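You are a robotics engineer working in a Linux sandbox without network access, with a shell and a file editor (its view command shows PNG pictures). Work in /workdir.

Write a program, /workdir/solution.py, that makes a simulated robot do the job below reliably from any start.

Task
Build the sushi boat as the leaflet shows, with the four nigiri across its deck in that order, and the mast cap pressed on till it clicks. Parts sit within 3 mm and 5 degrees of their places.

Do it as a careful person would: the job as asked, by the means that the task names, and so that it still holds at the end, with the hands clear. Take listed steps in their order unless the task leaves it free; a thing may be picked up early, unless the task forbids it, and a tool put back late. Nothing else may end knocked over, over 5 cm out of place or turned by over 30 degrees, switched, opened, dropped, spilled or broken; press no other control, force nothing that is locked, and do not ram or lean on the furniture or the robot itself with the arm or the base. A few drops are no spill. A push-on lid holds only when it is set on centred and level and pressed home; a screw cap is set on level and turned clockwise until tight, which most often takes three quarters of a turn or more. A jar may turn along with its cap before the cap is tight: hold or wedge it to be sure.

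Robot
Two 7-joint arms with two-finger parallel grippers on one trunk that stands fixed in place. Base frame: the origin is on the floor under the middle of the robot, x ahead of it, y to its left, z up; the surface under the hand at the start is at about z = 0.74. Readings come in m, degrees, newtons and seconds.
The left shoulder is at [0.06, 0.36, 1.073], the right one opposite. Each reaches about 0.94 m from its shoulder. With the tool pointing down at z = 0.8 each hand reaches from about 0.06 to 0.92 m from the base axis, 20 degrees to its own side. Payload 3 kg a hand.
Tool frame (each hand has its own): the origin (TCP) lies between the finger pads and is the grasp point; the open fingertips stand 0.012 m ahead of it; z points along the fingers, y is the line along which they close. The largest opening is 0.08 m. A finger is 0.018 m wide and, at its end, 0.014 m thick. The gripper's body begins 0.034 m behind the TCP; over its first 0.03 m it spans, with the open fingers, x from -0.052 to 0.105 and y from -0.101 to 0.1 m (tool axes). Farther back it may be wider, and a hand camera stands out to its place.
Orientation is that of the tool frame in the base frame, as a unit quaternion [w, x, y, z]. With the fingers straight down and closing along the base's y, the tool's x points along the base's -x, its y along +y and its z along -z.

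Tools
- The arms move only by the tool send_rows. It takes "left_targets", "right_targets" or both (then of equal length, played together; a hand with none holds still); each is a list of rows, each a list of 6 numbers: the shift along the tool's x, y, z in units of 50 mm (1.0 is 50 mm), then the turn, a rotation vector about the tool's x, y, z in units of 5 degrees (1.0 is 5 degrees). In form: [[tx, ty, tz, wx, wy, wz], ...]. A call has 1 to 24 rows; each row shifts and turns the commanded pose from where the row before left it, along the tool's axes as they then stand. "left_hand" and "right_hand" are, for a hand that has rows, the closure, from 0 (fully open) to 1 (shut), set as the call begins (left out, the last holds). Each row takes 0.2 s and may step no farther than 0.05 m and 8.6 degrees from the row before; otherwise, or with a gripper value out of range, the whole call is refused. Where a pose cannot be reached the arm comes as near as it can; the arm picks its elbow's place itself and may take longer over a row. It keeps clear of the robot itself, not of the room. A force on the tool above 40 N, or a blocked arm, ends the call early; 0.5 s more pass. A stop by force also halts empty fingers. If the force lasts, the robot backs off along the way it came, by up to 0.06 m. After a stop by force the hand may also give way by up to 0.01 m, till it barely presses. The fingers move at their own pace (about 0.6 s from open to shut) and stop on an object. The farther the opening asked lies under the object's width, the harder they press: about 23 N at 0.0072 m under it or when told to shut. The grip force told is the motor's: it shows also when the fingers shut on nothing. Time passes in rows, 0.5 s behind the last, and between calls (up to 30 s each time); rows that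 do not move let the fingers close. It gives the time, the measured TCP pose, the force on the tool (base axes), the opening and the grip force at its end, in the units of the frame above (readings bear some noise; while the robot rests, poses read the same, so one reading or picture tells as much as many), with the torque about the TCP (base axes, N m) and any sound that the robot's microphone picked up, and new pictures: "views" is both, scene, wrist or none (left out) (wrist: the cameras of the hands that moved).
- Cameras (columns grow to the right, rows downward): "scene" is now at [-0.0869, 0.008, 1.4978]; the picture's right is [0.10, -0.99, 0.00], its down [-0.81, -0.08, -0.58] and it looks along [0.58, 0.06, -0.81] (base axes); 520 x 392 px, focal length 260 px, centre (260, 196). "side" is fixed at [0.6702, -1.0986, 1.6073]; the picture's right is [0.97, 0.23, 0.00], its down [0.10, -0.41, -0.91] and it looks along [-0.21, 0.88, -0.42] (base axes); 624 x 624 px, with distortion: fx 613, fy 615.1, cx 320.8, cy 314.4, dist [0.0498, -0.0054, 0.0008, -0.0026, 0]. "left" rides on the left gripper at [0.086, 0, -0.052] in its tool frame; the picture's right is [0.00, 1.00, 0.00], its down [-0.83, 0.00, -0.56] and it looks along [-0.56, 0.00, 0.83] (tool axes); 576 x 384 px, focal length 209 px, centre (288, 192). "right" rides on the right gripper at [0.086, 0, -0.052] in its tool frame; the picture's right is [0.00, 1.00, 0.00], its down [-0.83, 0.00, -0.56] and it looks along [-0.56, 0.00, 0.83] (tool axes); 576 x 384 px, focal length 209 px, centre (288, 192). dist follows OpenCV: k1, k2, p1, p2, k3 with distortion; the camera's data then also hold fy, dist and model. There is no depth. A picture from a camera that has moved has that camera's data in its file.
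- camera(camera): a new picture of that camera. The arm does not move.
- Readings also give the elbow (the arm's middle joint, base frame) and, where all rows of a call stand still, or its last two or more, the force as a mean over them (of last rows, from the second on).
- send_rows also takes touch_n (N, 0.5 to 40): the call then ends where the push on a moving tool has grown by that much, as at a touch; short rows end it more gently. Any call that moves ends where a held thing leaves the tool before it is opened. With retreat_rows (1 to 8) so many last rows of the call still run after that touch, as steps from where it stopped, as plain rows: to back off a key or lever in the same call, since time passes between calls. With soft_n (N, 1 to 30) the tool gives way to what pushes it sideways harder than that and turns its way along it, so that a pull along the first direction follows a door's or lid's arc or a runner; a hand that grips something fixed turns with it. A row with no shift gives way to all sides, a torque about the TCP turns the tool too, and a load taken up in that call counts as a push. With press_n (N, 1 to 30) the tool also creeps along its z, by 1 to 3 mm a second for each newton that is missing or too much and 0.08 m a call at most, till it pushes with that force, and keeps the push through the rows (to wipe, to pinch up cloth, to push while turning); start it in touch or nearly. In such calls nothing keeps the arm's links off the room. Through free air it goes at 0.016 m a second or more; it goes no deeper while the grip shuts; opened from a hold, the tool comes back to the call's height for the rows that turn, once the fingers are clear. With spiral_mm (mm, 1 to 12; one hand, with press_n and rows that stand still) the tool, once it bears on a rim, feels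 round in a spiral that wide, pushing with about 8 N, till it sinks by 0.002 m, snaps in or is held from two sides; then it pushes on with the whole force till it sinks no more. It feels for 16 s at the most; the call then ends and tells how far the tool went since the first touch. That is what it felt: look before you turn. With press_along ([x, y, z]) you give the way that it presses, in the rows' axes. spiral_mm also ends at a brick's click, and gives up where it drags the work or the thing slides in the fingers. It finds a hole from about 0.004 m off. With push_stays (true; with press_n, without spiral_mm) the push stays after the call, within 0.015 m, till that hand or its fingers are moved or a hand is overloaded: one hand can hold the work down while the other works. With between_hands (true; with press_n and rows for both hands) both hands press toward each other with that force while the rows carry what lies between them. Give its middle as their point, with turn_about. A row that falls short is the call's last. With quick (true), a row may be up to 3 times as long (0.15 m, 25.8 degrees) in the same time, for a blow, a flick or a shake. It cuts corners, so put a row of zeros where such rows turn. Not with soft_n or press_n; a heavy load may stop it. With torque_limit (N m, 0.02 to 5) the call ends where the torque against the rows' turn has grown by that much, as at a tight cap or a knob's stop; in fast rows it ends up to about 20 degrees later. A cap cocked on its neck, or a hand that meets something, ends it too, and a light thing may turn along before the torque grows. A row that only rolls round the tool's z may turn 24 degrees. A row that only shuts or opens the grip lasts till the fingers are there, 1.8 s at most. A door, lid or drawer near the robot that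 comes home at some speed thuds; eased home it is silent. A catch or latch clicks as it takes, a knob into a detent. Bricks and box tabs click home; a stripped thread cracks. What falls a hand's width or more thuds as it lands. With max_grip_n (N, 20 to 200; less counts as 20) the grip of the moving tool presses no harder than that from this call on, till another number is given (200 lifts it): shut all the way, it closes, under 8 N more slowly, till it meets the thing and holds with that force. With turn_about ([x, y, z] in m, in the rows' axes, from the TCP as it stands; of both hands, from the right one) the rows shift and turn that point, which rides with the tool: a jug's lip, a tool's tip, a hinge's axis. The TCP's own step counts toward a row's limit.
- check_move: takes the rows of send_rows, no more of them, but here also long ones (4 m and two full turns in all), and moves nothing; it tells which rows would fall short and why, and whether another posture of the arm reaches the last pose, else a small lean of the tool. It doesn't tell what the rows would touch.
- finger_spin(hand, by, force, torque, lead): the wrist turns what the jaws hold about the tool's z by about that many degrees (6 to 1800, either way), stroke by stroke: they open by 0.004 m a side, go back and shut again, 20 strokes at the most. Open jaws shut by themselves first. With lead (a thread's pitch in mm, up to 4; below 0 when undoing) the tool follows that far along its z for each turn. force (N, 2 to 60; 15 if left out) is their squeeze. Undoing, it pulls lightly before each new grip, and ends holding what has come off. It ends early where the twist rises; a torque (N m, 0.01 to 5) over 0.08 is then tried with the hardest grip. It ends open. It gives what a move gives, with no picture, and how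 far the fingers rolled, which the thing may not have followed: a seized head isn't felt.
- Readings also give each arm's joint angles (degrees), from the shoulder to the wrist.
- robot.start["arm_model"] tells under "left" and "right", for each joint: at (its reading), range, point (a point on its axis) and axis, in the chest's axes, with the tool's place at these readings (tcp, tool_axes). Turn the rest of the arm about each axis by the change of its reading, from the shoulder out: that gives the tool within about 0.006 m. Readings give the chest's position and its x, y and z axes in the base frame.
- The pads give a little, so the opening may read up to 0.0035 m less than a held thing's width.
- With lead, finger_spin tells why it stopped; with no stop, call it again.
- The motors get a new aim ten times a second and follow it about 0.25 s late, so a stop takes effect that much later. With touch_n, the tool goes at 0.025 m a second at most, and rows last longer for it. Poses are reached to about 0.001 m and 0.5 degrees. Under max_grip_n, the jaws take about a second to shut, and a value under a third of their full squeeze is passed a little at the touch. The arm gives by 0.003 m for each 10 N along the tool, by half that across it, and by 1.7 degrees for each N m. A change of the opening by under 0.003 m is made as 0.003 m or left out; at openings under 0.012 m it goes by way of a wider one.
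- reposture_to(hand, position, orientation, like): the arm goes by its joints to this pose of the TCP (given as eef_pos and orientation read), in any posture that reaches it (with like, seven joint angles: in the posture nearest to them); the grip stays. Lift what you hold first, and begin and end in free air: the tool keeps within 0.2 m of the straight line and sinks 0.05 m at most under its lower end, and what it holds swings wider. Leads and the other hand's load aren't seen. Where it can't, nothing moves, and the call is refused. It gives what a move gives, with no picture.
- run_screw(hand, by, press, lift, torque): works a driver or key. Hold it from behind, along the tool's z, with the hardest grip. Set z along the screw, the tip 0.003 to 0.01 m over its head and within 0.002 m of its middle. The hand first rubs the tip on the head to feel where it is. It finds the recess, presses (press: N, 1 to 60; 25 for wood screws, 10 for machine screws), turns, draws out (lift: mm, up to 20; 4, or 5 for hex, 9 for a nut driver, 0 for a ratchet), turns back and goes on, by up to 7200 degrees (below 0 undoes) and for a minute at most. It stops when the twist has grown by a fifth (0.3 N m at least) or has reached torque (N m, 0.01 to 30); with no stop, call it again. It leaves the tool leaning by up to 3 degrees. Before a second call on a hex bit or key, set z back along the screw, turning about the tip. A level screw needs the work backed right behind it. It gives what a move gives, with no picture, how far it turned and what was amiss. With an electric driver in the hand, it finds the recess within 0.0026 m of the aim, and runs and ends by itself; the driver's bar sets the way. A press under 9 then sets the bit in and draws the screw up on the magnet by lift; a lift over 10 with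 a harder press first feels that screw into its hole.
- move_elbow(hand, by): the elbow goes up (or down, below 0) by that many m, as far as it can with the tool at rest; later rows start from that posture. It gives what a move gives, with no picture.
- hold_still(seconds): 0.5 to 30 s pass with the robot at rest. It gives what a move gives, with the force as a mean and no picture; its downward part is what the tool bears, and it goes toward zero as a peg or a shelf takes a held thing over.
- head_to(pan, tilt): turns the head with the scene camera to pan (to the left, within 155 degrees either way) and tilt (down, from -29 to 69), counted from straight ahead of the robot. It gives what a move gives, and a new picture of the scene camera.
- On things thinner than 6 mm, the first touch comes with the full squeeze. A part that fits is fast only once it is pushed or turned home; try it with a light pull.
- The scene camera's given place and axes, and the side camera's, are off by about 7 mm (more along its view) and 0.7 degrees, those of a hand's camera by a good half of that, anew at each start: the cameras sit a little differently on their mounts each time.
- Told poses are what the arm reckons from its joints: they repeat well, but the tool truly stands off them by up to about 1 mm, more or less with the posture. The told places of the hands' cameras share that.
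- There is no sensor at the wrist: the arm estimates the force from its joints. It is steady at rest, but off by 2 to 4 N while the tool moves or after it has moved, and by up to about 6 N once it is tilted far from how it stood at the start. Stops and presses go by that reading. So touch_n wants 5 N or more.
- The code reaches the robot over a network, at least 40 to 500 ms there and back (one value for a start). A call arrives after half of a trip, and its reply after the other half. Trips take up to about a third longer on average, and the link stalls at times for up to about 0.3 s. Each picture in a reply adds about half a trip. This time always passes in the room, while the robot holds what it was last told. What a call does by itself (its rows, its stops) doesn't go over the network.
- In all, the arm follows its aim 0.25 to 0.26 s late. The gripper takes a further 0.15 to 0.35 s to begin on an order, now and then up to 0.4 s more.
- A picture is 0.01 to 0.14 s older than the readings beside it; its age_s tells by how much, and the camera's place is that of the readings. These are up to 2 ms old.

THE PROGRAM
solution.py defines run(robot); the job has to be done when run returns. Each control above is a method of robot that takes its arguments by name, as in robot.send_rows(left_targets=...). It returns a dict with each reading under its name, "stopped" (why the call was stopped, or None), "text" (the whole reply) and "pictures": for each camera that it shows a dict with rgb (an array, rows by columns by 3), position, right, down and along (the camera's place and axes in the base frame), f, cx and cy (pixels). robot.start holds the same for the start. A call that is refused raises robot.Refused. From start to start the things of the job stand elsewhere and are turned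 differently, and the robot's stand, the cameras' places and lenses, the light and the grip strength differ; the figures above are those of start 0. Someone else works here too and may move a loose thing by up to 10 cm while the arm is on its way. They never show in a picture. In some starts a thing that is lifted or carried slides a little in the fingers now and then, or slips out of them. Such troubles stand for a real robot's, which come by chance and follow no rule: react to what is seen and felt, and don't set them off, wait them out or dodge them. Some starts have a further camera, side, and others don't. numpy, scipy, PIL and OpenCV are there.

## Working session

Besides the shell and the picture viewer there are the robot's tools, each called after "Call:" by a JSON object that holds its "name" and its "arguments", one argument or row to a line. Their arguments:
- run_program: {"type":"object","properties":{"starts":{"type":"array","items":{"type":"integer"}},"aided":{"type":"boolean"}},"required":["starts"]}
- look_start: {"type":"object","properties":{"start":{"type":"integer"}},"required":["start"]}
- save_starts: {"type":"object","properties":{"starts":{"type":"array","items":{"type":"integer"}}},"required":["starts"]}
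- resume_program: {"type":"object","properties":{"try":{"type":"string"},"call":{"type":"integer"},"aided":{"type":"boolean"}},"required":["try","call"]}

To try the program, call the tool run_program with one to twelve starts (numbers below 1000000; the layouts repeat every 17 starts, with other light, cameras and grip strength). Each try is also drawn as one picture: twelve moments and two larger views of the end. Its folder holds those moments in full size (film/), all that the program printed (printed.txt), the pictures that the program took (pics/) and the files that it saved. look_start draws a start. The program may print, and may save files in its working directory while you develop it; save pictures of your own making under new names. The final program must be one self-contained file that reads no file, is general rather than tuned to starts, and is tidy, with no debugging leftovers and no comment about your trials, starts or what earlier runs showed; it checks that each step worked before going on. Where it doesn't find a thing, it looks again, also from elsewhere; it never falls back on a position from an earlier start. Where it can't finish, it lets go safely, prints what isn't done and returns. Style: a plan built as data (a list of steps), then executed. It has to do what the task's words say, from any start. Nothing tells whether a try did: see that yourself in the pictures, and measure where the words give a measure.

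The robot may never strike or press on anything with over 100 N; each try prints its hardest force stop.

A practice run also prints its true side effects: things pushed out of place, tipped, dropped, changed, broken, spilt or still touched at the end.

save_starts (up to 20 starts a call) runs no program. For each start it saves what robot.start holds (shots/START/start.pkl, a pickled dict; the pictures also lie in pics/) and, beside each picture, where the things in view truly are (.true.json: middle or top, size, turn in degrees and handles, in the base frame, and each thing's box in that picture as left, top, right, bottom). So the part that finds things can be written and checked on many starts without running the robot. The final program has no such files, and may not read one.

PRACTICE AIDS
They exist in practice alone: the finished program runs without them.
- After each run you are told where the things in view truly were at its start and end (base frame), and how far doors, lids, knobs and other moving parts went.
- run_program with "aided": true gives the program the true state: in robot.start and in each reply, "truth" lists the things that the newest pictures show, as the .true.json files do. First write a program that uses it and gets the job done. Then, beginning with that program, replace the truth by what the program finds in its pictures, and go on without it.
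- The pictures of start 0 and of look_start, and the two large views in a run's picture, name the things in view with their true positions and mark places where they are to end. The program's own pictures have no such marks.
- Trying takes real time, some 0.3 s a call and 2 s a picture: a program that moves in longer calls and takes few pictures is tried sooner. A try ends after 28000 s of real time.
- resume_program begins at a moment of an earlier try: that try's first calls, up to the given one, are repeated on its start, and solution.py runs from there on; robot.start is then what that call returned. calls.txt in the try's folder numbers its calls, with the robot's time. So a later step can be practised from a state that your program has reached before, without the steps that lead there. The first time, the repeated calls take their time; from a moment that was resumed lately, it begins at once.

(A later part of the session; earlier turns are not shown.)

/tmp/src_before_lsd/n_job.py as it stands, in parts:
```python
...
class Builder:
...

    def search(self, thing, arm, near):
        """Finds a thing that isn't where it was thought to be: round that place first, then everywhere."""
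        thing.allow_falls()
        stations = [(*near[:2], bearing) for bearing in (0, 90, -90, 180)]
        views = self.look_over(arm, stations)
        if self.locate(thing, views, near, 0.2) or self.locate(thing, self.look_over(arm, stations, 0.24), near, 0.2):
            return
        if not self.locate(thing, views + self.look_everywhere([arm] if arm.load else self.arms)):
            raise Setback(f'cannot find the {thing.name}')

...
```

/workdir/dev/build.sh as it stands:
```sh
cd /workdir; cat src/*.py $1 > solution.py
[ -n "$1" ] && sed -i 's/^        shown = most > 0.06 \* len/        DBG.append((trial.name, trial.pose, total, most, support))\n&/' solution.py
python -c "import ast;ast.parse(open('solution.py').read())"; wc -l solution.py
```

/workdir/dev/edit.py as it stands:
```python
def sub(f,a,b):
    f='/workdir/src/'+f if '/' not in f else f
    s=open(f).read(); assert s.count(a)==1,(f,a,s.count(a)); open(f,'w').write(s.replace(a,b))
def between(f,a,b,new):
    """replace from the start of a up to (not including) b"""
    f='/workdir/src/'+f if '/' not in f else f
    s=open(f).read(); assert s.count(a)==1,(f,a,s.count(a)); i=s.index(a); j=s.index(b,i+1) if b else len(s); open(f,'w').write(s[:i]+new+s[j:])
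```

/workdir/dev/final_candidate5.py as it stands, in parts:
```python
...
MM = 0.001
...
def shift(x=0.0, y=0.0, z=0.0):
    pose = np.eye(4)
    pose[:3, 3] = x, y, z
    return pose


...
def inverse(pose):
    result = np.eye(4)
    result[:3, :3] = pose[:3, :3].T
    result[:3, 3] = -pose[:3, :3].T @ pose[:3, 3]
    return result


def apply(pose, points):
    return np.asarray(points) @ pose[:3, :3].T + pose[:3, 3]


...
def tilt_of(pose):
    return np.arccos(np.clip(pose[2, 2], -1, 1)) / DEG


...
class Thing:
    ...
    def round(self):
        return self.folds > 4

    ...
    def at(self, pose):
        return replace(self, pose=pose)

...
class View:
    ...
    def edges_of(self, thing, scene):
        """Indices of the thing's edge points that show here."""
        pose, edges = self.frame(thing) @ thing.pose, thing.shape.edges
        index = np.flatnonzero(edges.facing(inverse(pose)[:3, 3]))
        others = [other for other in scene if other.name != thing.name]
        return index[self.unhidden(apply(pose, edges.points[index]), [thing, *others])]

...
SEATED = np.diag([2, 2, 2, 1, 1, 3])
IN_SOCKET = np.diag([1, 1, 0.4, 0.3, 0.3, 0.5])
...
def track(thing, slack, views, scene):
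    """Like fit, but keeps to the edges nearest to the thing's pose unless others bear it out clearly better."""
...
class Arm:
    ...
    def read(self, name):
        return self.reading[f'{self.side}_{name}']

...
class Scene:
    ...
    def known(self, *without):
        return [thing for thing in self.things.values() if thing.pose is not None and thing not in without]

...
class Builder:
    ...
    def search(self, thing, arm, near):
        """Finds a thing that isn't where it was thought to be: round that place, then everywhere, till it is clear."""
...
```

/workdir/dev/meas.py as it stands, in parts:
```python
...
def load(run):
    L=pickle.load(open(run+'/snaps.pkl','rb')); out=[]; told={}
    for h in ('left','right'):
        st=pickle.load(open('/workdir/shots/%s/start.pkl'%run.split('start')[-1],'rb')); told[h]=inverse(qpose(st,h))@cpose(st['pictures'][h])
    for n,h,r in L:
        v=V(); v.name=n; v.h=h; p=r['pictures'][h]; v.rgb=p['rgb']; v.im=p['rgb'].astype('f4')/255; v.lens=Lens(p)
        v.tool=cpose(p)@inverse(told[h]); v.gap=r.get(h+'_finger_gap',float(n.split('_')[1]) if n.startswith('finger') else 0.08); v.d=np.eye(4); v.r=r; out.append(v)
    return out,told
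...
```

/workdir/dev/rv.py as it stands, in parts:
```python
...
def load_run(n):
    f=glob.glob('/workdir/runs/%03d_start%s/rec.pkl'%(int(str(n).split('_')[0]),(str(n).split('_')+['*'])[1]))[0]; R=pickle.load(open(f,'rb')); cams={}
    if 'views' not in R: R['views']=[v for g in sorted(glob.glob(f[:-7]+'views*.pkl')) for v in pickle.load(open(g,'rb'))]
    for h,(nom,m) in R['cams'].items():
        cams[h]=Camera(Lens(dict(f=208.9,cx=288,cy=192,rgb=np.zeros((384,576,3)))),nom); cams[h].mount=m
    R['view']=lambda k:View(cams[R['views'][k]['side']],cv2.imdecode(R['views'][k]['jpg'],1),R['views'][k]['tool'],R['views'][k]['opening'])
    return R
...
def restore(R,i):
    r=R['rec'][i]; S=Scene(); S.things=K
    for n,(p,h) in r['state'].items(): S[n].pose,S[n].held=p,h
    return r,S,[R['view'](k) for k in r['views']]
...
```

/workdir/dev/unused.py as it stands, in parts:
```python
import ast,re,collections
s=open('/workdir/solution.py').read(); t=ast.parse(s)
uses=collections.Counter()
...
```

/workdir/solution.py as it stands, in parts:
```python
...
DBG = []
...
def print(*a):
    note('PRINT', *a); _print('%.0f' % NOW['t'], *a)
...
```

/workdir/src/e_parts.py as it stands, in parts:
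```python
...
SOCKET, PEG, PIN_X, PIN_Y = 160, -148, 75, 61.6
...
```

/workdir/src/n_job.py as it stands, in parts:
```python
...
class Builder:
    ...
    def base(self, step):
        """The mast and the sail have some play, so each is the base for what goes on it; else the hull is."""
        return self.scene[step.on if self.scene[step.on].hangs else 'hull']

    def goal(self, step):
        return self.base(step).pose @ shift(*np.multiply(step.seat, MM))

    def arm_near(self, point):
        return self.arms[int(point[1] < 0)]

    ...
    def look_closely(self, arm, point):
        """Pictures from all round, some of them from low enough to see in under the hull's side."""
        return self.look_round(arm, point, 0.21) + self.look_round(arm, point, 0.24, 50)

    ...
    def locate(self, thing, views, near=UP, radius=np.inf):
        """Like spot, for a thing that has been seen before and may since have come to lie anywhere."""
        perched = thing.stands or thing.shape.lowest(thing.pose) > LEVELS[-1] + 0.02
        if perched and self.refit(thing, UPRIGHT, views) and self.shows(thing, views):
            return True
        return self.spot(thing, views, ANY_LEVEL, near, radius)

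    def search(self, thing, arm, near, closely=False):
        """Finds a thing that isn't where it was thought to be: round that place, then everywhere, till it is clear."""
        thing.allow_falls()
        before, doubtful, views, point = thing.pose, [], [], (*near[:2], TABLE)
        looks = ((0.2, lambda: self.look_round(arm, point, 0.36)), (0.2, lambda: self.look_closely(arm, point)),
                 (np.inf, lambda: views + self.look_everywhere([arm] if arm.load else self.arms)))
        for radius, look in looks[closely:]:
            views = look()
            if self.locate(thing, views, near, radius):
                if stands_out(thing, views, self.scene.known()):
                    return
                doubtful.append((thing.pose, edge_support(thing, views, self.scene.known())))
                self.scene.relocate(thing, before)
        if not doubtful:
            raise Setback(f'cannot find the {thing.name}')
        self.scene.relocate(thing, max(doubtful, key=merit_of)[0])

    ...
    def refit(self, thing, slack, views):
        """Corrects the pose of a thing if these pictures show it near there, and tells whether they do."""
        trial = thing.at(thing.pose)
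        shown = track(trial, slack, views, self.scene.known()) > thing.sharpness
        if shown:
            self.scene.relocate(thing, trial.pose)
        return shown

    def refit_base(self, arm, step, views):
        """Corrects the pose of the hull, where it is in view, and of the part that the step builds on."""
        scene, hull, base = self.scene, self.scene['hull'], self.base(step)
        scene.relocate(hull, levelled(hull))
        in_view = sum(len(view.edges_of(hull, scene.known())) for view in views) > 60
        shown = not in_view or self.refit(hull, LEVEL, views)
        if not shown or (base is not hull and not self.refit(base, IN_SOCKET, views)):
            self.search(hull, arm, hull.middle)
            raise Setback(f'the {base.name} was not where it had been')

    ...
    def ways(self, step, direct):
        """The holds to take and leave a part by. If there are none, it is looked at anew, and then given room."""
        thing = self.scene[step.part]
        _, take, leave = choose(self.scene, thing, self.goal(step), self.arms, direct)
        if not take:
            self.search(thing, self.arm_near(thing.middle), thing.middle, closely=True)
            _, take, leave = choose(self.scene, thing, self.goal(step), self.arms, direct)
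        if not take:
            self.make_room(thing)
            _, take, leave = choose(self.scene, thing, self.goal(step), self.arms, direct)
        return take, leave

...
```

View /workdir/v/d.png

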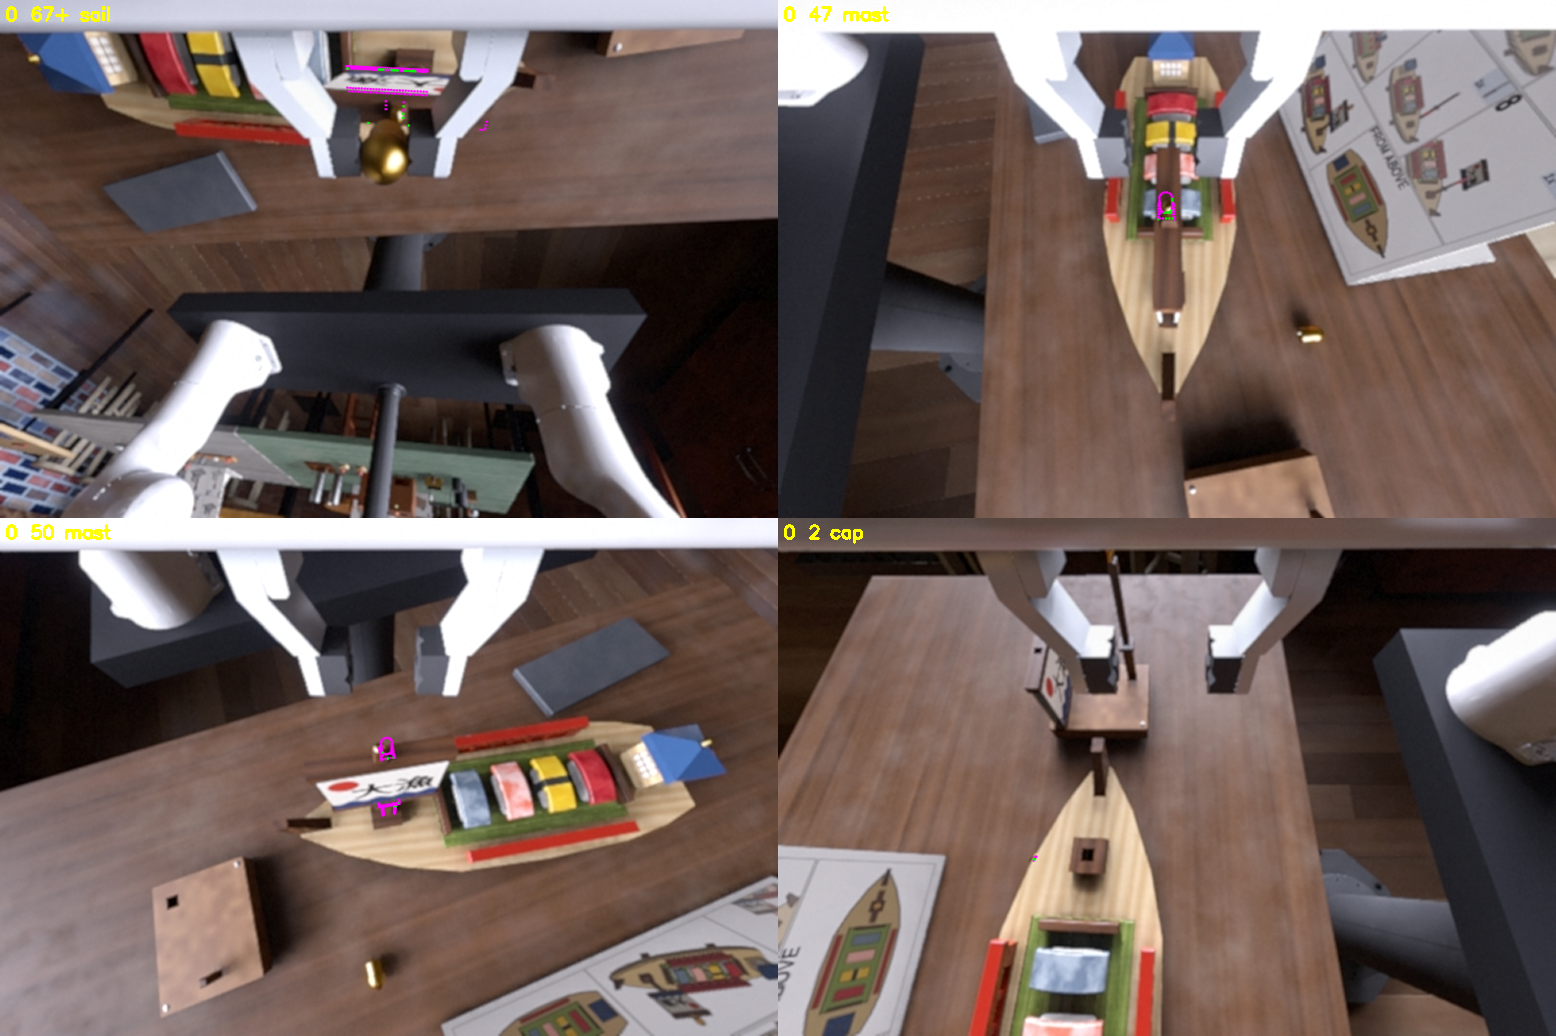

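```bash
cd /workdir && export OMP_NUM_THREADS=1 OPENBLAS_NUM_THREADS=1 && cp dev/final_candidate5.py solution.py && ls runs/*/rec.pkl | tr '\n' ' ' | sed 's/runs\///g; s/\/rec.pkl//g'; echo; cat runs/0[3-5]*/log.txt | grep "spot cap" | python -c "
import sys,re,numpy as np
R=[]
for l in sys.stdin:
    m=re.search(r'(\d+) views ratio(\S+) sup(\S+) moved\d+ (?:err\[(\S+) (\S+) (\S+)\])?',l)
    if m: R.append((int(m[1]),float(m[2]),float(m[3]),np.hypot(float(m[4]),float(m[5])) if m[4] else -1))
R=np.array(R); print(len(R),'ratio pct',np.percentile(R[:,1],[0,5,25,50,75]),'sup pct',np.percentile(R[:,2],[0,5,25,50,75]))
print(R[(R[:,3]>3)|(R[:,3]<0)|(R[:,1]<0.7)].round(2))
"
cat > dev/q66.py <<'EOF'
exec(open('/workdir/dev/rv.py').read().split("if __name__")[0])
TN={'mast':'boat mast','sail':'boat sail'}
def coupled(a,lever): return np.vstack([IN_SOCKET,[(lever*a,0,0,0,a,0),(0,-lever*a,0,a,0,0)]])
rows=[]
for n in sys.argv[2:]:
    R=load_run(n)
    for i,r in enumerate(R['rec']):
        if r['kind']=='refit' and r['name'] in TN and r['slack'].shape==(6,6) and np.allclose(r['slack'],IN_SOCKET):
            r,S,V=restore(R,i); t=S[r['name']]; tr=[x for x in R['views'][r['views'][-1]]['truth'] or [] if x['name']==TN[t.name]]
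            if not tr: continue
            row=[t.name=='sail',len(V)]
            for sl in (IN_SOCKET,coupled(0.5,1.6),coupled(1,1.6)):
                tt=t.at(t.pose); s=track(tt,sl,V,S.known()); row+=[s,np.linalg.norm((tt.middle-tr[0]['centre'])[:2])/MM,tilt_of(tt.pose)]
            rows.append(row+[tr[0].get('tilt',0)])
            if min(row[2::3])<0.36: print(n,i,t.name,np.round(rows[-1],2),flush=True)
pickle.dump(rows,open(sys.argv[1],'wb'))
EOF
```

```text
015_start3 016_start3 021_start3 025_start10 025_start4 025_start6 026_start10 027_start13 028_start0 029_start35 035_start16 035_start3 036_start16 037_start57 037_start64 041_start100 041_start101 041_start102 041_start103 041_start104 041_start105 041_start106 041_start107 041_start108 041_start109 041_start110 041_start68 042_start106 042_start110 042_start111 042_start112 042_start113 042_start114 042_start116 042_start68 042_start84 043_start84 044_start84 045_start119 045_start123 045_start124 045_start125 045_start127 045_start129 045_start131 045_start132 046_start137 046_start138 046_start139 046_start143 046_start145 046_start147 046_start150 046_start151 048_start170 048_start187 048_start200 048_start201 048_start202 048_start203 048_start204 048_start221 055_start192 055_start195 055_start196 055_start197 055_start198 055_start199 055_start58 055_start84 056_start196 056_start198 056_start199 056_start205 056_start206 056_start207 056_start208 056_start209 058_start210 059_start210 
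210 ratio pct [0.16  0.619 0.79  0.9   0.98 ] sup pct [0.17   0.2745 0.34   0.39   0.44  ]
[[ 1.4000e+01  6.1000e-01  3.8000e-01  1.1700e+00]
 [ 1.4000e+01  6.7000e-01  3.7000e-01  1.4300e+00]
 [ 1.4000e+01  6.3000e-01  4.1000e-01  6.4000e-01]
 [ 1.4000e+01  7.7000e-01  2.8000e-01  5.0600e+00]
 [ 1.4000e+01  6.7000e-01  3.4000e-01  1.0800e+00]
 [ 3.0000e+00  1.1900e+00  4.2000e-01  9.8420e+01]
 [ 4.0000e+00  1.1300e+00  3.5000e-01  7.5810e+01]
 [ 3.0000e+00  1.1500e+00  4.7000e-01  8.9860e+01]
 [ 4.0000e+00  2.7000e-01  3.3000e-01  2.6723e+02]
 [ 3.0000e+00  1.7000e-01  4.1000e-01  3.6146e+02]
 [ 4.0000e+00  8.6000e-01  3.5000e-01  3.2496e+02]
 [ 2.0000e+00  4.8000e-01  2.0000e-01  3.6241e+02]
 [ 1.2000e+01  7.3000e-01  2.7000e-01  3.6413e+02]
 [ 3.0000e+00  1.6000e-01  2.5000e-01  3.7291e+02]
 [ 1.2000e+01  7.6000e-01  3.3000e-01  3.9012e+02]
 [ 1.2000e+01  9.4000e-01  2.9000e-01  3.8904e+02]
 [ 1.2000e+01  1.0100e+00  3.2000e-01  3.8940e+02]
 [ 1.2000e+01  7.9000e-01  5.0000e-01  3.8815e+02]
 [ 1.2000e+01  7.8000e-01  4.6000e-01  3.8787e+02]
 [ 1.4000e+01  6.3000e-01  4.0000e-01  9.2000e-01]
 [ 1.4000e+01  6.8000e-01  4.0000e-01  7.2000e-01]
 [ 1.4000e+01  5.4000e-01  4.0000e-01  3.6000e-01]
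 [ 3.0000e+00  4.1000e-01  3.3000e-01  1.0444e+02]
 [ 3.0000e+00  4.0000e-01  2.4000e-01  5.7650e+01]
 [ 1.4000e+01  4.9000e-01  4.3000e-01  7.8000e-01]
 [ 1.4000e+01  6.8000e-01  3.4000e-01  5.1000e-01]
 [ 3.0000e+00  9.5000e-01  2.7000e-01  5.4400e+00]
 [ 1.4000e+01  6.1000e-01  3.2000e-01  5.8000e-01]
 [ 1.4000e+01  6.4000e-01  4.6000e-01  6.4000e-01]
 [ 1.4000e+01  7.1000e-01  3.8000e-01 -1.0000e+00]
 [ 3.0000e+00  3.2000e-01  4.4000e-01  9.2000e-01]
 [ 1.4000e+01  6.7000e-01  4.0000e-01 -1.0000e+00]
 [ 1.4000e+01  6.9000e-01  4.2000e-01  1.1000e+00]
 [ 1.4000e+01  6.4000e-01  3.3000e-01  5.0000e-01]
 [ 2.0000e+01  8.0000e-01  2.9000e-01 -1.0000e+00]]
```

```bash
cd /workdir && export OMP_NUM_THREADS=1 OPENBLAS_NUM_THREADS=1 && python - <<'EOF'
exec(open('dev/edit.py').read())
sub('n_job.py', "    def search(self, thing, arm, near, closely=False):", "    def search(self, thing, arm, near):")
sub('n_job.py', "        for radius, look in looks[closely:]:", "        for radius, look in looks:")
sub('n_job.py', """            self.search(thing, self.arm_near(thing.middle), thing.middle, closely=True)
""", """            arm, place = self.arm_near(thing.middle), thing.middle
            if not self.locate(thing, self.look_closely(arm, place), place, 0.14):
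                self.search(thing, arm, place)
""")
EOF
(timeout 560 python dev/q66.py /tmp/c1.pk 59_210 56_196 56_198 56_199 56_205 56_206 56_207 56_208 56_209 55_192 55_58 > /tmp/a.txt 2>&1 & timeout 560 python dev/q66.py /tmp/c2.pk 48_170 48_187 48_200 48_201 48_202 48_203 48_204 48_221 55_195 55_197 55_84 46_137 46_138 > /tmp/b.txt 2>&1; wait); cat /tmp/a.txt /tmp/b.txt | cut -c1-140; python - <<'EOF'
import pickle,numpy as np
R=np.array(pickle.load(open('/tmp/c1.pk','rb'))+pickle.load(open('/tmp/c2.pk','rb')),float)
for k,n in ((0,'mast'),(1,'sail')):
    r=R[R[:,0]==k]; print(n,len(r))
    for j in (2,5,8): print('  sup',np.percentile(r[:,j],[0,5,25,50]).round(2),'err',np.percentile(r[:,j+1],[50,90,100]).round(2),'tilt',np.percentile(r[:,j+2],[50,90,100]).round(2),'tilt err',np.abs(r[:,j+2]-r[:,-1]).mean().round(2))
EOF
```

```text
59_210 47 mast [0.   3.   0.15 4.09 0.63 0.16 4.1  0.58 0.17 4.1  0.56 0.  ]
59_210 50 mast [0.   3.   0.25 2.86 0.57 0.24 2.87 0.48 0.24 2.88 0.45 0.  ]
59_210 53 mast [0.   3.   0.33 1.47 0.73 0.33 1.45 0.73 0.32 3.15 1.99 0.  ]
59_210 62 sail [1.   2.   0.29 2.71 0.68 0.34 2.67 0.42 0.39 3.48 1.26 0.  ]
59_210 67 sail [1.   1.   0.22 3.19 0.76 0.44 3.78 1.01 0.2  3.18 0.71 0.  ]
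59_210 72 sail [1.   1.   0.28 3.04 0.71 0.26 2.99 0.55 0.4  2.54 1.26 0.  ]
59_210 86 sail [1.   3.   0.35 2.3  1.02 0.38 2.2  1.11 0.41 2.17 1.13 0.  ]
mast 69
  sup [0.15 0.43 0.57 0.68] err [0.91 1.87 4.09] tilt [0.23 0.54 0.73] tilt err 0.31
  sup [0.16 0.41 0.58 0.68] err [0.92 1.84 4.1 ] tilt [0.24 0.59 0.9 ] tilt err 0.31
  sup [0.17 0.39 0.58 0.68] err [0.92 1.83 4.1 ] tilt [0.24 0.58 1.99] tilt err 0.33
sail 91
  sup [0.22 0.39 0.63 0.72] err [0.76 1.88 3.19] tilt [0.22 1.21 1.98] tilt err 0.42
  sup [0.26 0.41 0.63 0.72] err [0.74 1.83 3.78] tilt [0.27 1.23 2.02] tilt err 0.45
  sup [0.2  0.41 0.63 0.71] err [0.71 1.82 3.48] tilt [0.3  1.26 2.02] tilt err 0.48
```

```bash
cd /workdir && export OMP_NUM_THREADS=1 OPENBLAS_NUM_THREADS=1 && cat > dev/q67.py <<'EOF'
exec(open('/workdir/dev/rv.py').read().split("if __name__")[0])
TN={'mast':'boat mast','sail':'boat sail'}
R=load_run('59_210')
for i in (27,38,47,50,53,59,62,67,72,80,86):
    r,S,V=restore(R,i); t=S[r['name']]; tr=[x for x in R['views'][r['views'][-1]]['truth'] or [] if x['name']==TN[t.name]][0]; H=S['hull'].pose
    up=H@shift(SOCKET*MM,0,(inverse(H)@t.pose)[2,3]); true=shift(*(tr['centre']-apply(up,t.shape.middle)))@up
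    out=[]
    for p,sl in ((t.pose,IN_SOCKET),(up,IN_SOCKET),(true,IN_SOCKET),(t.pose,SEATED),(up,SEATED)):
        tt=t.at(p); s=track(tt,sl,V,S.known()); out.append('%.2f %s'%(s,np.round((tt.middle-tr['centre'])[:2]/MM,1)))
    print(i,t.name,sum(len(v.edges_of(t,S.known())) for v in V),sum(len(v.edges_of(S['hull'],S.known())) for v in V),' | '.join(out))
EOF
python dev/q67.py
```

```text
27 mast 648 1118 0.43 [-0.   1.8] | 0.43 [-0.   1.8] | 0.41 [0.1 1.2] | 0.38 [0.1 2. ] | 0.38 [0.1 2. ]
38 mast 666 1180 0.61 [-0.1  2. ] | 0.40 [ 2.2 -1.3] | 0.62 [0.  1.5] | 0.67 [-0.2  1.7] | 0.68 [-0.2  1.7]
47 mast 298 1339 0.15 [-1.  4.] | 0.27 [-0.3  0.4] | 0.29 [-0.1  0.3] | 0.26 [-4.6  1.4] | 0.32 [0.3 0.8]
50 mast 376 1367 0.25 [-0.7  2.8] | 0.37 [0.1 0.2] | 0.33 [-0.2 -0.1] | 0.26 [-0.6  2.7] | 0.42 [1.1 0.4]
53 mast 382 1418 0.33 [1.1 1. ] | 0.34 [-0.   0.1] | 0.31 [-0.3  0. ] | 0.38 [1.7 0.3] | 0.38 [1.5 0.2]
59 sail 183 106 0.45 [1.1 2.4] | 0.57 [-1.6  2.5] | 0.59 [-1.9  1. ] | 0.46 [1.  2.5] | 0.55 [-2.1  1.2]
62 sail 352 209 0.29 [1.1 2.5] | 0.34 [0.6 1.6] | 0.38 [-1.9  1. ] | 0.39 [0.7 2.5] | 0.31 [0.5 1.2]
67 sail 189 91 0.22 [0.7 3.1] | 0.34 [0.6 1.9] | 0.41 [-1.7  1.4] | 0.39 [-1.2  2.2] | 0.29 [0.6 1.2]
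72 sail 191 92 0.28 [0.9 2.9] | 0.35 [0.3 1.8] | 0.39 [-2.1  1.2] | 0.38 [-2.3  1.6] | 0.29 [0.2 1.1]
80 sail 180 108 0.50 [0.1 2.7] | 0.53 [0.8 1.7] | 0.59 [-1.3  1.3] | 0.57 [0.2 2.1] | 0.53 [0.9 1.8]
86 sail 507 336 0.35 [-0.2  2.3] | 0.45 [0.5 1.4] | 0.36 [0.4 0.8] | 0.44 [-0.2  1.8] | 0.42 [0.5 1.4]
```

```bash
cd /workdir && export OMP_NUM_THREADS=1 OPENBLAS_NUM_THREADS=1 && python - <<'EOF'
exec(open('dev/edit.py').read())
sub('n_job.py', """        if not shown or (base is not hull and not self.refit(base, IN_SOCKET, views)):
            self.search(hull, arm, hull.middle)
""", """        if shown and base is not hull and not self.refit(base, IN_SOCKET, views):
            base.pose = hull.pose @ shift(SOCKET * MM, 0, (inverse(hull.pose) @ base.pose)[2, 3])  # upright again?
            shown = self.refit(base, IN_SOCKET, views)
        if not shown:
            self.search(hull, arm, hull.middle)
""")
sub('n_job.py', """            base.pose = hull.pose @ shift(SOCKET * MM, 0, (inverse(hull.pose) @ base.pose)[2, 3])  # upright again?
""", """            upright = shift(SOCKET * MM, 0, (inverse(hull.pose) @ base.pose)[2, 3])
            base.pose = hull.pose @ upright  # a leaning mast may have swung back
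""")
EOF
cat src/*.py > /tmp/check.py; sed 's#/workdir/solution.py#/tmp/check.py#' dev/unused.py > /tmp/unused.py; python /tmp/unused.py; awk 'length>120' /tmp/check.py
(timeout 570 python dev/paper.py 0.1 0.15 601 602 603 604 605 606 607 608 > /tmp/a.txt 2>&1 & timeout 570 python dev/paper.py 0.1 0.15 609 610 611 612 613 614 615 616 617 > /tmp/b.txt 2>&1; wait); cut -c1-260 /tmp/a.txt /tmp/b.txt
```

```text
unused ['__getitem__', '__init__', '__str__', 'run']
survey {'step'}
undefined set()
601 L6 ok picks 15 cpu120 drop cap t85
602 L7 ok picks 16 cpu85 move other railing; drop cabin t153; drop roof t139; drop mast t88; pull mast; 
   WHY go left from [ 0.69 -0.22  0.81] [42, 71, 0, 44, 0, 63, -138] to [0.38 0.5  1.08] [-24, -36, 0, 152, 0, 65, -24] 0.0   up 0.80-0.80 up 1.08-1.16 P P ok; [found no free way]
603 L8 ok picks 15 cpu95 move other railing; drop tuna t180; move prawn
604 L9 ok picks 15 cpu155 move railing; move omelette*2; drop omelette t0; drop mast t88; pull mast
605 L10 ok picks 15 cpu93 drop roof t139
609 L14 ok picks 15 cpu77 drop other railing t90; drop mackerel t0; pull mackerel
610 L15 ok picks 24 cpu210 move railing*2; drop railing t180; pull railing; relay; move other railing; move tuna; drop tuna t90; pull tuna; move tuna; drop tuna t0; drop tuna t180; move prawn; drop mackerel t90; pull mackerel; drop mast t88; pull mast
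611 L16 ok picks 18 cpu100 drop railing t0; drop tuna t90; pull tuna; drop mackerel t0; drop sail t0
612 L0 ok picks 21 cpu115 drop roof t139; relay; drop roof t0; 
   WHY look_near left from [0.38 0.5  1.08] [-24, -36, 0, 152, 0, 65, -24] to [0.27 0.4  0.81] [0, 0, 0, 0, 0, 0, 0] inf  ; [found no free way]; move tuna; drop prawn t90; drop prawn t0
```

```bash
cd /workdir && bash dev/build.sh && python dev/unused.py && cp solution.py dev/final_candidate6.py && md5sum solution.py && grep -c "DBG\|pickle\|open(" solution.py
```

```text
2383 solution.py
unused ['__getitem__', '__init__', '__str__', 'run']
survey {'step'}
undefined set()
71914972a94011ca40f35c679ec7a71a  solution.py
0
```

Call:
{"name": "run_program", "arguments": {
  "starts": [218,219,220,222,223,224,225,226]
}}

```text
start 218: the program ran to its end; ended at 1490 s after 737 calls; force stops 0; side effects: none; picture: runs/060_start218/film.png
truly, at the start (base frame, m): boat hull middle [0.667, 0.007, 0.782], turned -89.0 degrees; bamboo deck middle [0.468, 0.025, 0.754], turned 98.0 degrees; boat cabin middle [0.742, 0.344, 0.763], turned -46.0 degrees; cabin roof middle [0.652, 0.448, 0.756], turned -102.0 degrees; boat railing middle [0.409, -0.261, 0.752], turned -114.0 degrees; boat railing middle [0.502, -0.382, 0.752], turned 80.0 degrees; boat mast middle [0.575, -0.335, 0.834], turned -90.0 degrees; boat sail middle [0.66, -0.297, 0.809], turned -90.0 degrees; tuna nigiri middle [0.386, 0.439, 0.753], turned -159.0 degrees; omelette nigiri middle [0.381, 0.333, 0.753], turned -150.0 degrees; prawn nigiri middle [0.538, 0.299, 0.753], turned 23.0 degrees; mackerel nigiri middle [0.462, 0.434, 0.76], turned -165.0 degrees; mast cap middle [0.494, -0.25, 0.749], turned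 -146.0 degrees; sushi slate middle [0.46, 0.3, 0.746], turned -90.0 degrees; sushi boat leaflet middle [0.893, -0.033, 0.873], turned -82.0 degrees
truly, at the end (base frame, m): boat hull middle [0.667, 0.007, 0.782], turned -89.0 degrees; bamboo deck middle [0.666, 0.052, 0.794], turned 90.0 degrees; boat cabin middle [0.665, 0.2, 0.815], turned -179.0 degrees; cabin roof middle [0.665, 0.201, 0.846], turned 1.0 degrees; boat railing middle [0.729, 0.053, 0.804], turned 90.0 degrees; boat railing middle [0.606, 0.052, 0.804], turned 91.0 degrees; boat mast middle [0.668, -0.107, 0.87], turned -89.0 degrees; boat sail middle [0.668, -0.107, 0.903], turned -90.0 degrees; tuna nigiri middle [0.666, 0.121, 0.805], turned 91.0 degrees; omelette nigiri middle [0.666, 0.075, 0.805], turned 90.0 degrees; prawn nigiri middle [0.666, 0.03, 0.805], turned 91.0 degrees; mackerel nigiri middle [0.668, -0.016, 0.805], turned 91.0 degrees; mast cap middle [0.668, -0.107, 0.965], turned 130.0 degrees; sushi slate middle [0.46, 0.3, 0.746], turned -90.0 degrees
Setback: the mackerel is no longer there

start 219: the program ran to its end; ended at 1243 s after 665 calls; force stops 0; side effects: none; picture: runs/060_start219/film.png
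truly, at the start (base frame, m): boat hull middle [0.618, -0.05, 0.782], turned -86.0 degrees; bamboo deck middle [0.443, 0.008, 0.754], turned -78.0 degrees; boat cabin middle [0.582, 0.47, 0.763], turned 164.0 degrees; cabin roof middle [0.68, 0.405, 0.756], turned 6.0 degrees; boat railing middle [0.401, -0.282, 0.752], turned -76.0 degrees; boat railing middle [0.476, -0.291, 0.752], turned -101.0 degrees; boat mast middle [0.575, -0.385, 0.834], turned -90.0 degrees; boat sail middle [0.66, -0.347, 0.809], turned -90.0 degrees; tuna nigiri middle [0.557, 0.231, 0.753], turned -87.0 degrees; omelette nigiri middle [0.428, 0.392, 0.753], turned 126.0 degrees; prawn nigiri middle [0.379, 0.298, 0.753], turned -143.0 degrees; mackerel nigiri middle [0.422, 0.167, 0.765], turned 70.0 degrees; mast cap middle [0.667, -0.458, 0.749], turned -3.0 degrees; sushi slate middle [0.46, 0.25, 0.746], turned -90.0 degrees; sushi boat leaflet middle [0.861, -0.1, 0.873], turned -81.0 degrees
truly, at the end (base frame, m): boat hull middle [0.618, -0.05, 0.782], turned -86.0 degrees; bamboo deck middle [0.616, -0.004, 0.794], turned 94.0 degrees; boat cabin middle [0.606, 0.144, 0.815], turned -87.0 degrees; cabin roof middle [0.606, 0.143, 0.846], turned 3.0 degrees; boat railing middle [0.554, -0.008, 0.804], turned 94.0 degrees; boat railing middle [0.677, 0.0, 0.804], turned -86.0 degrees; boat mast middle [0.625, -0.164, 0.87], turned -176.0 degrees; boat sail middle [0.625, -0.164, 0.903], turned -86.0 degrees; tuna nigiri middle [0.612, 0.065, 0.805], turned 94.0 degrees; omelette nigiri middle [0.614, 0.02, 0.805], turned 93.0 degrees; prawn nigiri middle [0.618, -0.026, 0.805], turned 94.0 degrees; mackerel nigiri middle [0.619, -0.072, 0.805], turned 94.0 degrees;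 mast cap middle [0.625, -0.164, 0.965], turned -30.0 degrees; sushi slate middle [0.46, 0.25, 0.746], turned -90.0 degrees

start 220: the program ran to its end; ended at 1328 s after 686 calls; force stops 0; side effects: none; picture: runs/060_start220/film.png
truly, at the start (base frame, m): boat hull middle [0.66, 0.058, 0.782], turned -91.0 degrees; bamboo deck middle [0.507, 0.054, 0.754], turned -93.0 degrees; boat cabin middle [0.645, 0.353, 0.763], turned -103.0 degrees; cabin roof middle [0.656, 0.501, 0.756], turned 88.0 degrees; boat railing middle [0.78, -0.374, 0.752], turned -145.0 degrees; boat railing middle [0.455, -0.21, 0.752], turned 108.0 degrees; boat mast middle [0.625, -0.285, 0.834], turned -90.0 degrees; boat sail middle [0.71, -0.247, 0.809], turned -90.0 degrees; tuna nigiri middle [0.523, 0.423, 0.765], turned 35.0 degrees; omelette nigiri middle [0.781, 0.236, 0.753], turned 4.0 degrees; prawn nigiri middle [0.433, 0.315, 0.753], turned -14.0 degrees; mackerel nigiri middle [0.732, 0.394, 0.753], turned 81.0 degrees; mast cap middle [0.55, -0.321, 0.749], turned -48.0 degrees; sushi slate middle [0.516, 0.405, 0.746], turned -91.0 degrees
truly, at the end (base frame, m): boat hull middle [0.66, 0.058, 0.782], turned -91.0 degrees; bamboo deck middle [0.66, 0.104, 0.794], turned -91.0 degrees; boat cabin middle [0.662, 0.252, 0.815], turned -1.0 degrees; cabin roof middle [0.662, 0.252, 0.846], turned 180.0 degrees; boat railing middle [0.599, 0.105, 0.804], turned -91.0 degrees; boat railing middle [0.722, 0.103, 0.804], turned 89.0 degrees; boat mast middle [0.658, -0.056, 0.87], turned -91.0 degrees; boat sail middle [0.658, -0.056, 0.903], turned -91.0 degrees; tuna nigiri middle [0.66, 0.173, 0.805], turned 89.0 degrees; omelette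 nigiri middle [0.66, 0.128, 0.805], turned 89.0 degrees; prawn nigiri middle [0.659, 0.082, 0.805], turned -91.0 degrees; mackerel nigiri middle [0.659, 0.035, 0.805], turned -91.0 degrees; mast cap middle [0.658, -0.056, 0.965], turned 129.0 degrees; sushi slate middle [0.516, 0.405, 0.746], turned -91.0 degrees

start 222: the program ran to its end; ended at 1501 s after 806 calls; force stops 0; side effects: none; picture: runs/060_start222/film.png
truly, at the start (base frame, m): boat hull middle [0.557, 0.006, 0.782], turned -89.0 degrees; bamboo deck middle [0.379, -0.004, 0.754], turned -87.0 degrees; boat cabin middle [0.543, 0.298, 0.763], turned -140.0 degrees; cabin roof middle [0.445, 0.477, 0.756], turned 3.0 degrees; boat railing middle [0.487, -0.403, 0.752], turned -176.0 degrees; boat railing middle [0.395, -0.258, 0.752], turned -84.0 degrees; boat mast middle [0.525, -0.335, 0.834], turned -90.0 degrees; boat sail middle [0.61, -0.297, 0.809], turned -90.0 degrees; tuna nigiri middle [0.513, 0.484, 0.753], turned -160.0 degrees; omelette nigiri middle [0.371, 0.304, 0.765], turned 102.0 degrees; prawn nigiri middle [0.339, 0.441, 0.753], turned -103.0 degrees; mackerel nigiri middle [0.648, 0.378, 0.753], turned 49.0 degrees; mast cap middle [0.67, -0.373, 0.749], turned -160.0 degrees; sushi slate middle [0.413, 0.283, 0.746], turned -89.0 degrees; sushi boat leaflet middle [0.838, 0.042, 0.873], turned -91.0 degrees
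truly, at the end (base frame, m): boat hull middle [0.557, 0.006, 0.782], turned -89.0 degrees; bamboo deck middle [0.557, 0.052, 0.794], turned 91.0 degrees; boat cabin middle [0.553, 0.2, 0.815], turned 91.0 degrees; cabin roof middle [0.553, 0.2, 0.846], turned 91.0 degrees; boat railing middle [0.495, 0.05, 0.804], turned 91.0 degrees; boat railing middle [0.618, 0.053, 0.804], turned -89.0 degrees; boat mast middle [0.56, -0.108, 0.87], turned -89.0 degrees; boat sail middle [0.559, -0.108, 0.903], turned 91.0 degrees; tuna nigiri middle [0.555, 0.122, 0.805], turned -89.0 degrees; omelette nigiri middle [0.556, 0.075, 0.805], turned 91.0 degrees; prawn nigiri middle [0.557, 0.03, 0.805], turned 91.0 degrees; mackerel nigiri middle [0.558, -0.017, 0.805], turned -89.0 degrees; mast cap middle [0.56, -0.108, 0.965], turned -10.0 degrees; sushi slate middle [0.413, 0.283, 0.746], turned -89.0 degrees
Setback: the omelette has slipped
Setback: found no free way

start 223: the program ran to its end; ended at 1512 s after 791 calls; force stops 0; side effects: none; picture: runs/060_start223/film.png
truly, at the start (base frame, m): boat hull middle [0.605, 0.024, 0.782], turned -90.0 degrees; bamboo deck middle [0.458, -0.065, 0.754], turned -90.0 degrees; boat cabin middle [0.571, 0.301, 0.763], turned 154.0 degrees; cabin roof middle [0.597, 0.471, 0.756], turned 114.0 degrees; boat railing middle [0.376, -0.298, 0.752], turned 92.0 degrees; boat railing middle [0.482, -0.296, 0.752], turned 82.0 degrees; boat mast middle [0.575, -0.335, 0.834], turned -90.0 degrees; boat sail middle [0.66, -0.297, 0.809], turned -90.0 degrees; tuna nigiri middle [0.641, 0.39, 0.753], turned 1.0 degrees; omelette nigiri middle [0.393, 0.44, 0.753], turned -70.0 degrees; prawn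 nigiri middle [0.393, 0.254, 0.753], turned 176.0 degrees; mackerel nigiri middle [0.664, 0.3, 0.753], turned -16.0 degrees; mast cap middle [0.765, -0.254, 0.749], turned 61.0 degrees; sushi slate middle [0.46, 0.3, 0.746], turned -90.0 degrees; sushi boat leaflet middle [0.897, 0.031, 0.873], turned -95.0 degrees
truly, at the end (base frame, m): boat hull middle [0.605, 0.024, 0.782], turned -90.0 degrees; bamboo deck middle [0.605, 0.07, 0.794], turned -90.0 degrees; boat cabin middle [0.605, 0.218, 0.815], turned -90.0 degrees; cabin roof middle [0.606, 0.218, 0.846], turned 90.0 degrees; boat railing middle [0.544, 0.07, 0.804], turned 90.0 degrees; boat railing middle [0.667, 0.07, 0.804], turned 90.0 degrees; boat mast middle [0.605, -0.09, 0.87], turned -90.0 degrees; boat sail middle [0.604, -0.091, 0.903], turned -90.0 degrees; tuna nigiri middle [0.604, 0.139, 0.805], turned -90.0 degrees; omelette nigiri middle [0.605, 0.093, 0.805], turned -90.0 degrees; prawn nigiri middle [0.605, 0.047, 0.805], turned -90.0 degrees; mackerel nigiri middle [0.605, 0.001, 0.805], turned -90.0 degrees; mast cap middle [0.605, -0.09, 0.965], turned -29.0 degrees; sushi slate middle [0.46, 0.3, 0.746], turned -90.0 degrees
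Setback: stopped (right hand): the held thing left the tool; the commanded pose is now the measured one

start 224: the program ran to its end; ended at 1257 s after 673 calls; force stops 0; side effects: none; picture: runs/060_start224/film.png
truly, at the start (base frame, m): boat hull middle [0.573, 0.102, 0.782], turned -87.0 degrees; bamboo deck middle [0.415, 0.094, 0.754], turned -93.0 degrees; boat cabin middle [0.535, 0.434, 0.763], turned 68.0 degrees; cabin roof middle [0.566, 0.584, 0.756], turned 101.0 degrees; boat railing middle [0.334, -0.179, 0.752], turned -95.0 degrees; boat railing middle [0.443, -0.124, 0.752], turned -102.0 degrees; boat mast middle [0.525, -0.235, 0.834], turned -90.0 degrees; boat sail middle [0.61, -0.197, 0.809], turned -90.0 degrees; tuna nigiri middle [0.416, 0.559, 0.753], turned -83.0 degrees; omelette nigiri middle [0.639, 0.437, 0.753], turned -18.0 degrees; prawn nigiri middle [0.376, 0.362, 0.765], turned -20.0 degrees; mackerel nigiri middle [0.64, 0.512, 0.753], turned 120.0 degrees; mast cap middle [0.705, -0.161, 0.749], turned 54.0 degrees; sushi slate middle [0.388, 0.406, 0.746], turned -94.0 degrees; sushi boat leaflet middle [0.857, 0.183, 0.873], turned -92.0 degrees
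truly, at the end (base frame, m): boat hull middle [0.573, 0.102, 0.782], turned -86.0 degrees; bamboo deck middle [0.57, 0.148, 0.794], turned -86.0 degrees; boat cabin middle [0.561, 0.296, 0.815], turned -177.0 degrees; cabin roof middle [0.561, 0.296, 0.846], turned -177.0 degrees; boat railing middle [0.631, 0.152, 0.804], turned -86.0 degrees; boat railing middle [0.509, 0.145, 0.804], turned -86.0 degrees; boat mast middle [0.58, -0.011, 0.87], turned -87.0 degrees; boat sail middle [0.579, -0.011, 0.903], turned -87.0 degrees; tuna nigiri middle [0.566, 0.218, 0.805], turned -87.0 degrees; omelette nigiri middle [0.569, 0.172, 0.805], turned -86.0 degrees; prawn nigiri middle [0.572, 0.125, 0.805], turned 94.0 degrees; mackerel nigiri middle [0.574, 0.081, 0.805], turned 94.0 degrees; mast cap middle [0.58, -0.011, 0.965], turned 94.0 degrees; sushi slate middle [0.388, 0.406, 0.746], turned -94.0 degrees

start 225: the program ran to its end; ended at 1268 s after 723 calls; force stops 0; side effects: none; picture: runs/060_start225/film.png
truly, at the start (base frame, m): boat hull middle [0.636, 0.089, 0.782], turned -93.0 degrees; bamboo deck middle [0.434, 0.07, 0.754], turned -83.0 degrees; boat cabin middle [0.557, 0.577, 0.763], turned -139.0 degrees; cabin roof middle [0.601, 0.37, 0.756], turned -103.0 degrees; boat railing middle [0.5, -0.167, 0.752], turned 100.0 degrees; boat railing middle [0.44, -0.234, 0.752], turned 96.0 degrees; boat mast middle [0.575, -0.285, 0.834], turned -90.0 degrees; boat sail middle [0.66, -0.247, 0.809], turned -90.0 degrees; tuna nigiri middle [0.677, 0.496, 0.753], turned -172.0 degrees; omelette nigiri middle [0.706, 0.379, 0.753], turned 63.0 degrees; prawn nigiri middle [0.465, 0.206, 0.753], turned -100.0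 degrees; mackerel nigiri middle [0.458, 0.335, 0.765], turned -6.0 degrees; mast cap middle [0.459, -0.407, 0.749], turned -180.0 degrees; sushi slate middle [0.462, 0.351, 0.746], turned -85.0 degrees
truly, at the end (base frame, m): boat hull middle [0.636, 0.089, 0.782], turned -93.0 degrees; bamboo deck middle [0.639, 0.135, 0.794], turned -93.0 degrees; boat cabin middle [0.646, 0.283, 0.815], turned 177.0 degrees; cabin roof middle [0.646, 0.283, 0.846], turned -2.0 degrees; boat railing middle [0.699, 0.132, 0.804], turned 87.0 degrees; boat railing middle [0.577, 0.138, 0.804], turned 87.0 degrees; boat mast middle [0.63, -0.025, 0.87], turned -93.0 degrees; boat sail middle [0.63, -0.026, 0.903], turned -92.0 degrees; tuna nigiri middle [0.642, 0.204, 0.805], turned 87.0 degrees; omelette nigiri middle [0.639, 0.158, 0.805], turned 87.0 degrees; prawn nigiri middle [0.637, 0.113, 0.805], turned -93.0 degrees; mackerel nigiri middle [0.635, 0.067, 0.805], turned 87.0 degrees; mast cap middle [0.631, -0.025, 0.965], turned -37.0 degrees; sushi slate middle [0.462, 0.351, 0.746], turned -85.0 degrees

start 226: the program ran to its end; ended at 1510 s after 725 calls; force stops 0; side effects: none; picture: runs/060_start226/film.png
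truly, at the start (base frame, m): boat hull middle [0.624, -0.015, 0.782], turned -84.0 degrees; bamboo deck middle [0.442, -0.02, 0.754], turned -90.0 degrees; boat cabin middle [0.476, 0.426, 0.763], turned -113.0 degrees; cabin roof middle [0.627, 0.317, 0.756], turned 95.0 degrees; boat railing middle [0.413, -0.302, 0.752], turned -54.0 degrees; boat railing middle [0.371, -0.083, 0.752], turned 87.0 degrees; boat mast middle [0.575, -0.385, 0.834], turned -90.0 degrees; boat sail middle [0.66, -0.347, 0.809], turned -90.0 degrees; tuna nigiri middle [0.58, 0.253, 0.753], turned -91.0 degrees; omelette nigiri middle [0.457, 0.269, 0.765], turned -176.0 degrees; prawn nigiri middle [0.362, 0.227, 0.753], turned -10.0 degrees; mackerel nigiri middle [0.667, 0.401, 0.753], turned 179.0 degrees; mast cap middle [0.505, -0.399, 0.749], turned 41.0 degrees; sushi slate middle [0.434, 0.227, 0.746], turned -93.0 degrees
truly, at the end (base frame, m): boat hull middle [0.623, -0.015, 0.782], turned -84.0 degrees; bamboo deck middle [0.618, 0.03, 0.794], turned -84.0 degrees; boat cabin middle [0.602, 0.178, 0.815], turned 96.0 degrees; cabin roof middle [0.602, 0.178, 0.846], turned 96.0 degrees; boat railing middle [0.557, 0.025, 0.804], turned 96.0 degrees; boat railing middle [0.679, 0.038, 0.804], turned 96.0 degrees; boat mast middle [0.636, -0.128, 0.87], turned -174.0 degrees; boat sail middle [0.636, -0.128, 0.903], turned -83.0 degrees; tuna nigiri middle [0.611, 0.099, 0.805], turned 97.0 degrees; omelette nigiri middle [0.615, 0.054, 0.805], turned -84.0 degrees; prawn nigiri middle [0.621, 0.008, 0.805], turned -84.0 degrees; mackerel nigiri middle [0.626, -0.038, 0.805], turned 96.0 degrees; mast cap middle [0.636, -0.128, 0.965], turned 137.0 degrees; sushi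 slate middle [0.434, 0.227, 0.746], turned -93.0 degrees
```

```bash
cd /workdir && cat > dev/check.py <<'EOF'
"""check.py < lines of: start hullx hully yaw, then x y yaw of deck cabin roof rail rail mast sail tuna omelette prawn mackerel cap (mm)"""
import sys,numpy as np
N='deck cabin roof rail rail mast sail tuna omelette prawn mackerel cap'.split(); X=[0,-148,-148,0,0,160,160,-69,-23,23,69,160]
for l in sys.stdin:
    v=np.array(l.split(),float); P=v[4:].reshape(12,3); h=v[1:3]
    a=np.arctan2(*(P[5,:2]-P[1,:2])[::-1]); R=np.array([[np.cos(a),np.sin(a)],[-np.sin(a),np.cos(a)]])
    q=(P[:,:2]-h)@R.T+[46,0]; goal=np.c_[X,np.zeros(12)]; goal[3:5,1]=61.6*np.sign(q[3:5,1]); e=np.linalg.norm(q-goal,axis=1)
    per=np.array([180,90,90,180,180,90,180,180,180,180,180,1e-3]); y=np.abs((P[:,2]-v[3]-0+per/2)%per-per/2)
    print(int(v[0]),'worst %.1f mm (%s), %.0f deg (%s)'%(e.max(),N[e.argmax()],y.max(),N[y.argmax()]))
EOF
python dev/check.py <<'EOF'
218 667 7 -89 666 52 90 665 200 -179 665 201 1 729 53 90 606 52 91 668 -107 -89 668 -107 -90 666 121 91 666 75 90 666 30 91 668 -16 91 668 -107 0
219 618 -50 -86 616 -4 94 606 144 -87 606 143 3 554 -8 94 677 0 -86 625 -164 -176 625 -164 -86 612 65 94 614 20 93 618 -26 94 619 -72 94 625 -164 0
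220 660 58 -91 660 104 -91 662 252 -1 662 252 180 599 105 -91 722 103 89 658 -56 -91 658 -56 -91 660 173 89 660 128 89 659 82 -91 659 35 -91 658 -56 0
222 557 6 -89 557 52 91 553 200 91 553 200 91 495 50 91 618 53 -89 560 -108 -89 559 -108 91 555 122 -89 556 75 91 557 30 91 558 -17 -89 560 -108 0
223 605 24 -90 605 70 -90 605 218 -90 606 218 90 544 70 90 667 70 90 605 -90 -90 604 -91 -90 604 139 -90 605 93 -90 605 47 -90 605 1 -90 605 -90 0
224 573 102 -86 570 148 -86 561 296 -177 561 296 -177 631 152 -86 509 145 -86 580 -11 -87 579 -11 -87 566 218 -87 569 172 -86 572 125 94 574 81 94 580 -11 0
225 636 89 -93 639 135 -93 646 283 177 646 283 -2 699 132 87 577 138 87 630 -25 -93 630 -26 -92 642 204 87 639 158 87 637 113 -93 635 67 87 631 -25 0
226 623 -15 -84 618 30 -84 602 178 96 602 178 96 557 25 96 679 38 96 636 -128 -174 636 -128 -83 611 99 97 615 54 -84 621 8 -84 626 -38 96 636 -128 0
EOF
```

```text
218 worst 1.1 mm (deck), 1 deg (deck)
219 worst 1.8 mm (prawn), 1 deg (cabin)
220 worst 1.6 mm (prawn), 1 deg (roof)
222 worst 1.2 mm (tuna), 0 deg (cap)
223 worst 1.4 mm (sail), 0 deg (cap)
224 worst 2.0 mm (mackerel), 1 deg (cabin)
225 worst 1.2 mm (sail), 1 deg (roof)
226 worst 1.1 mm (rail), 1 deg (sail)
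```

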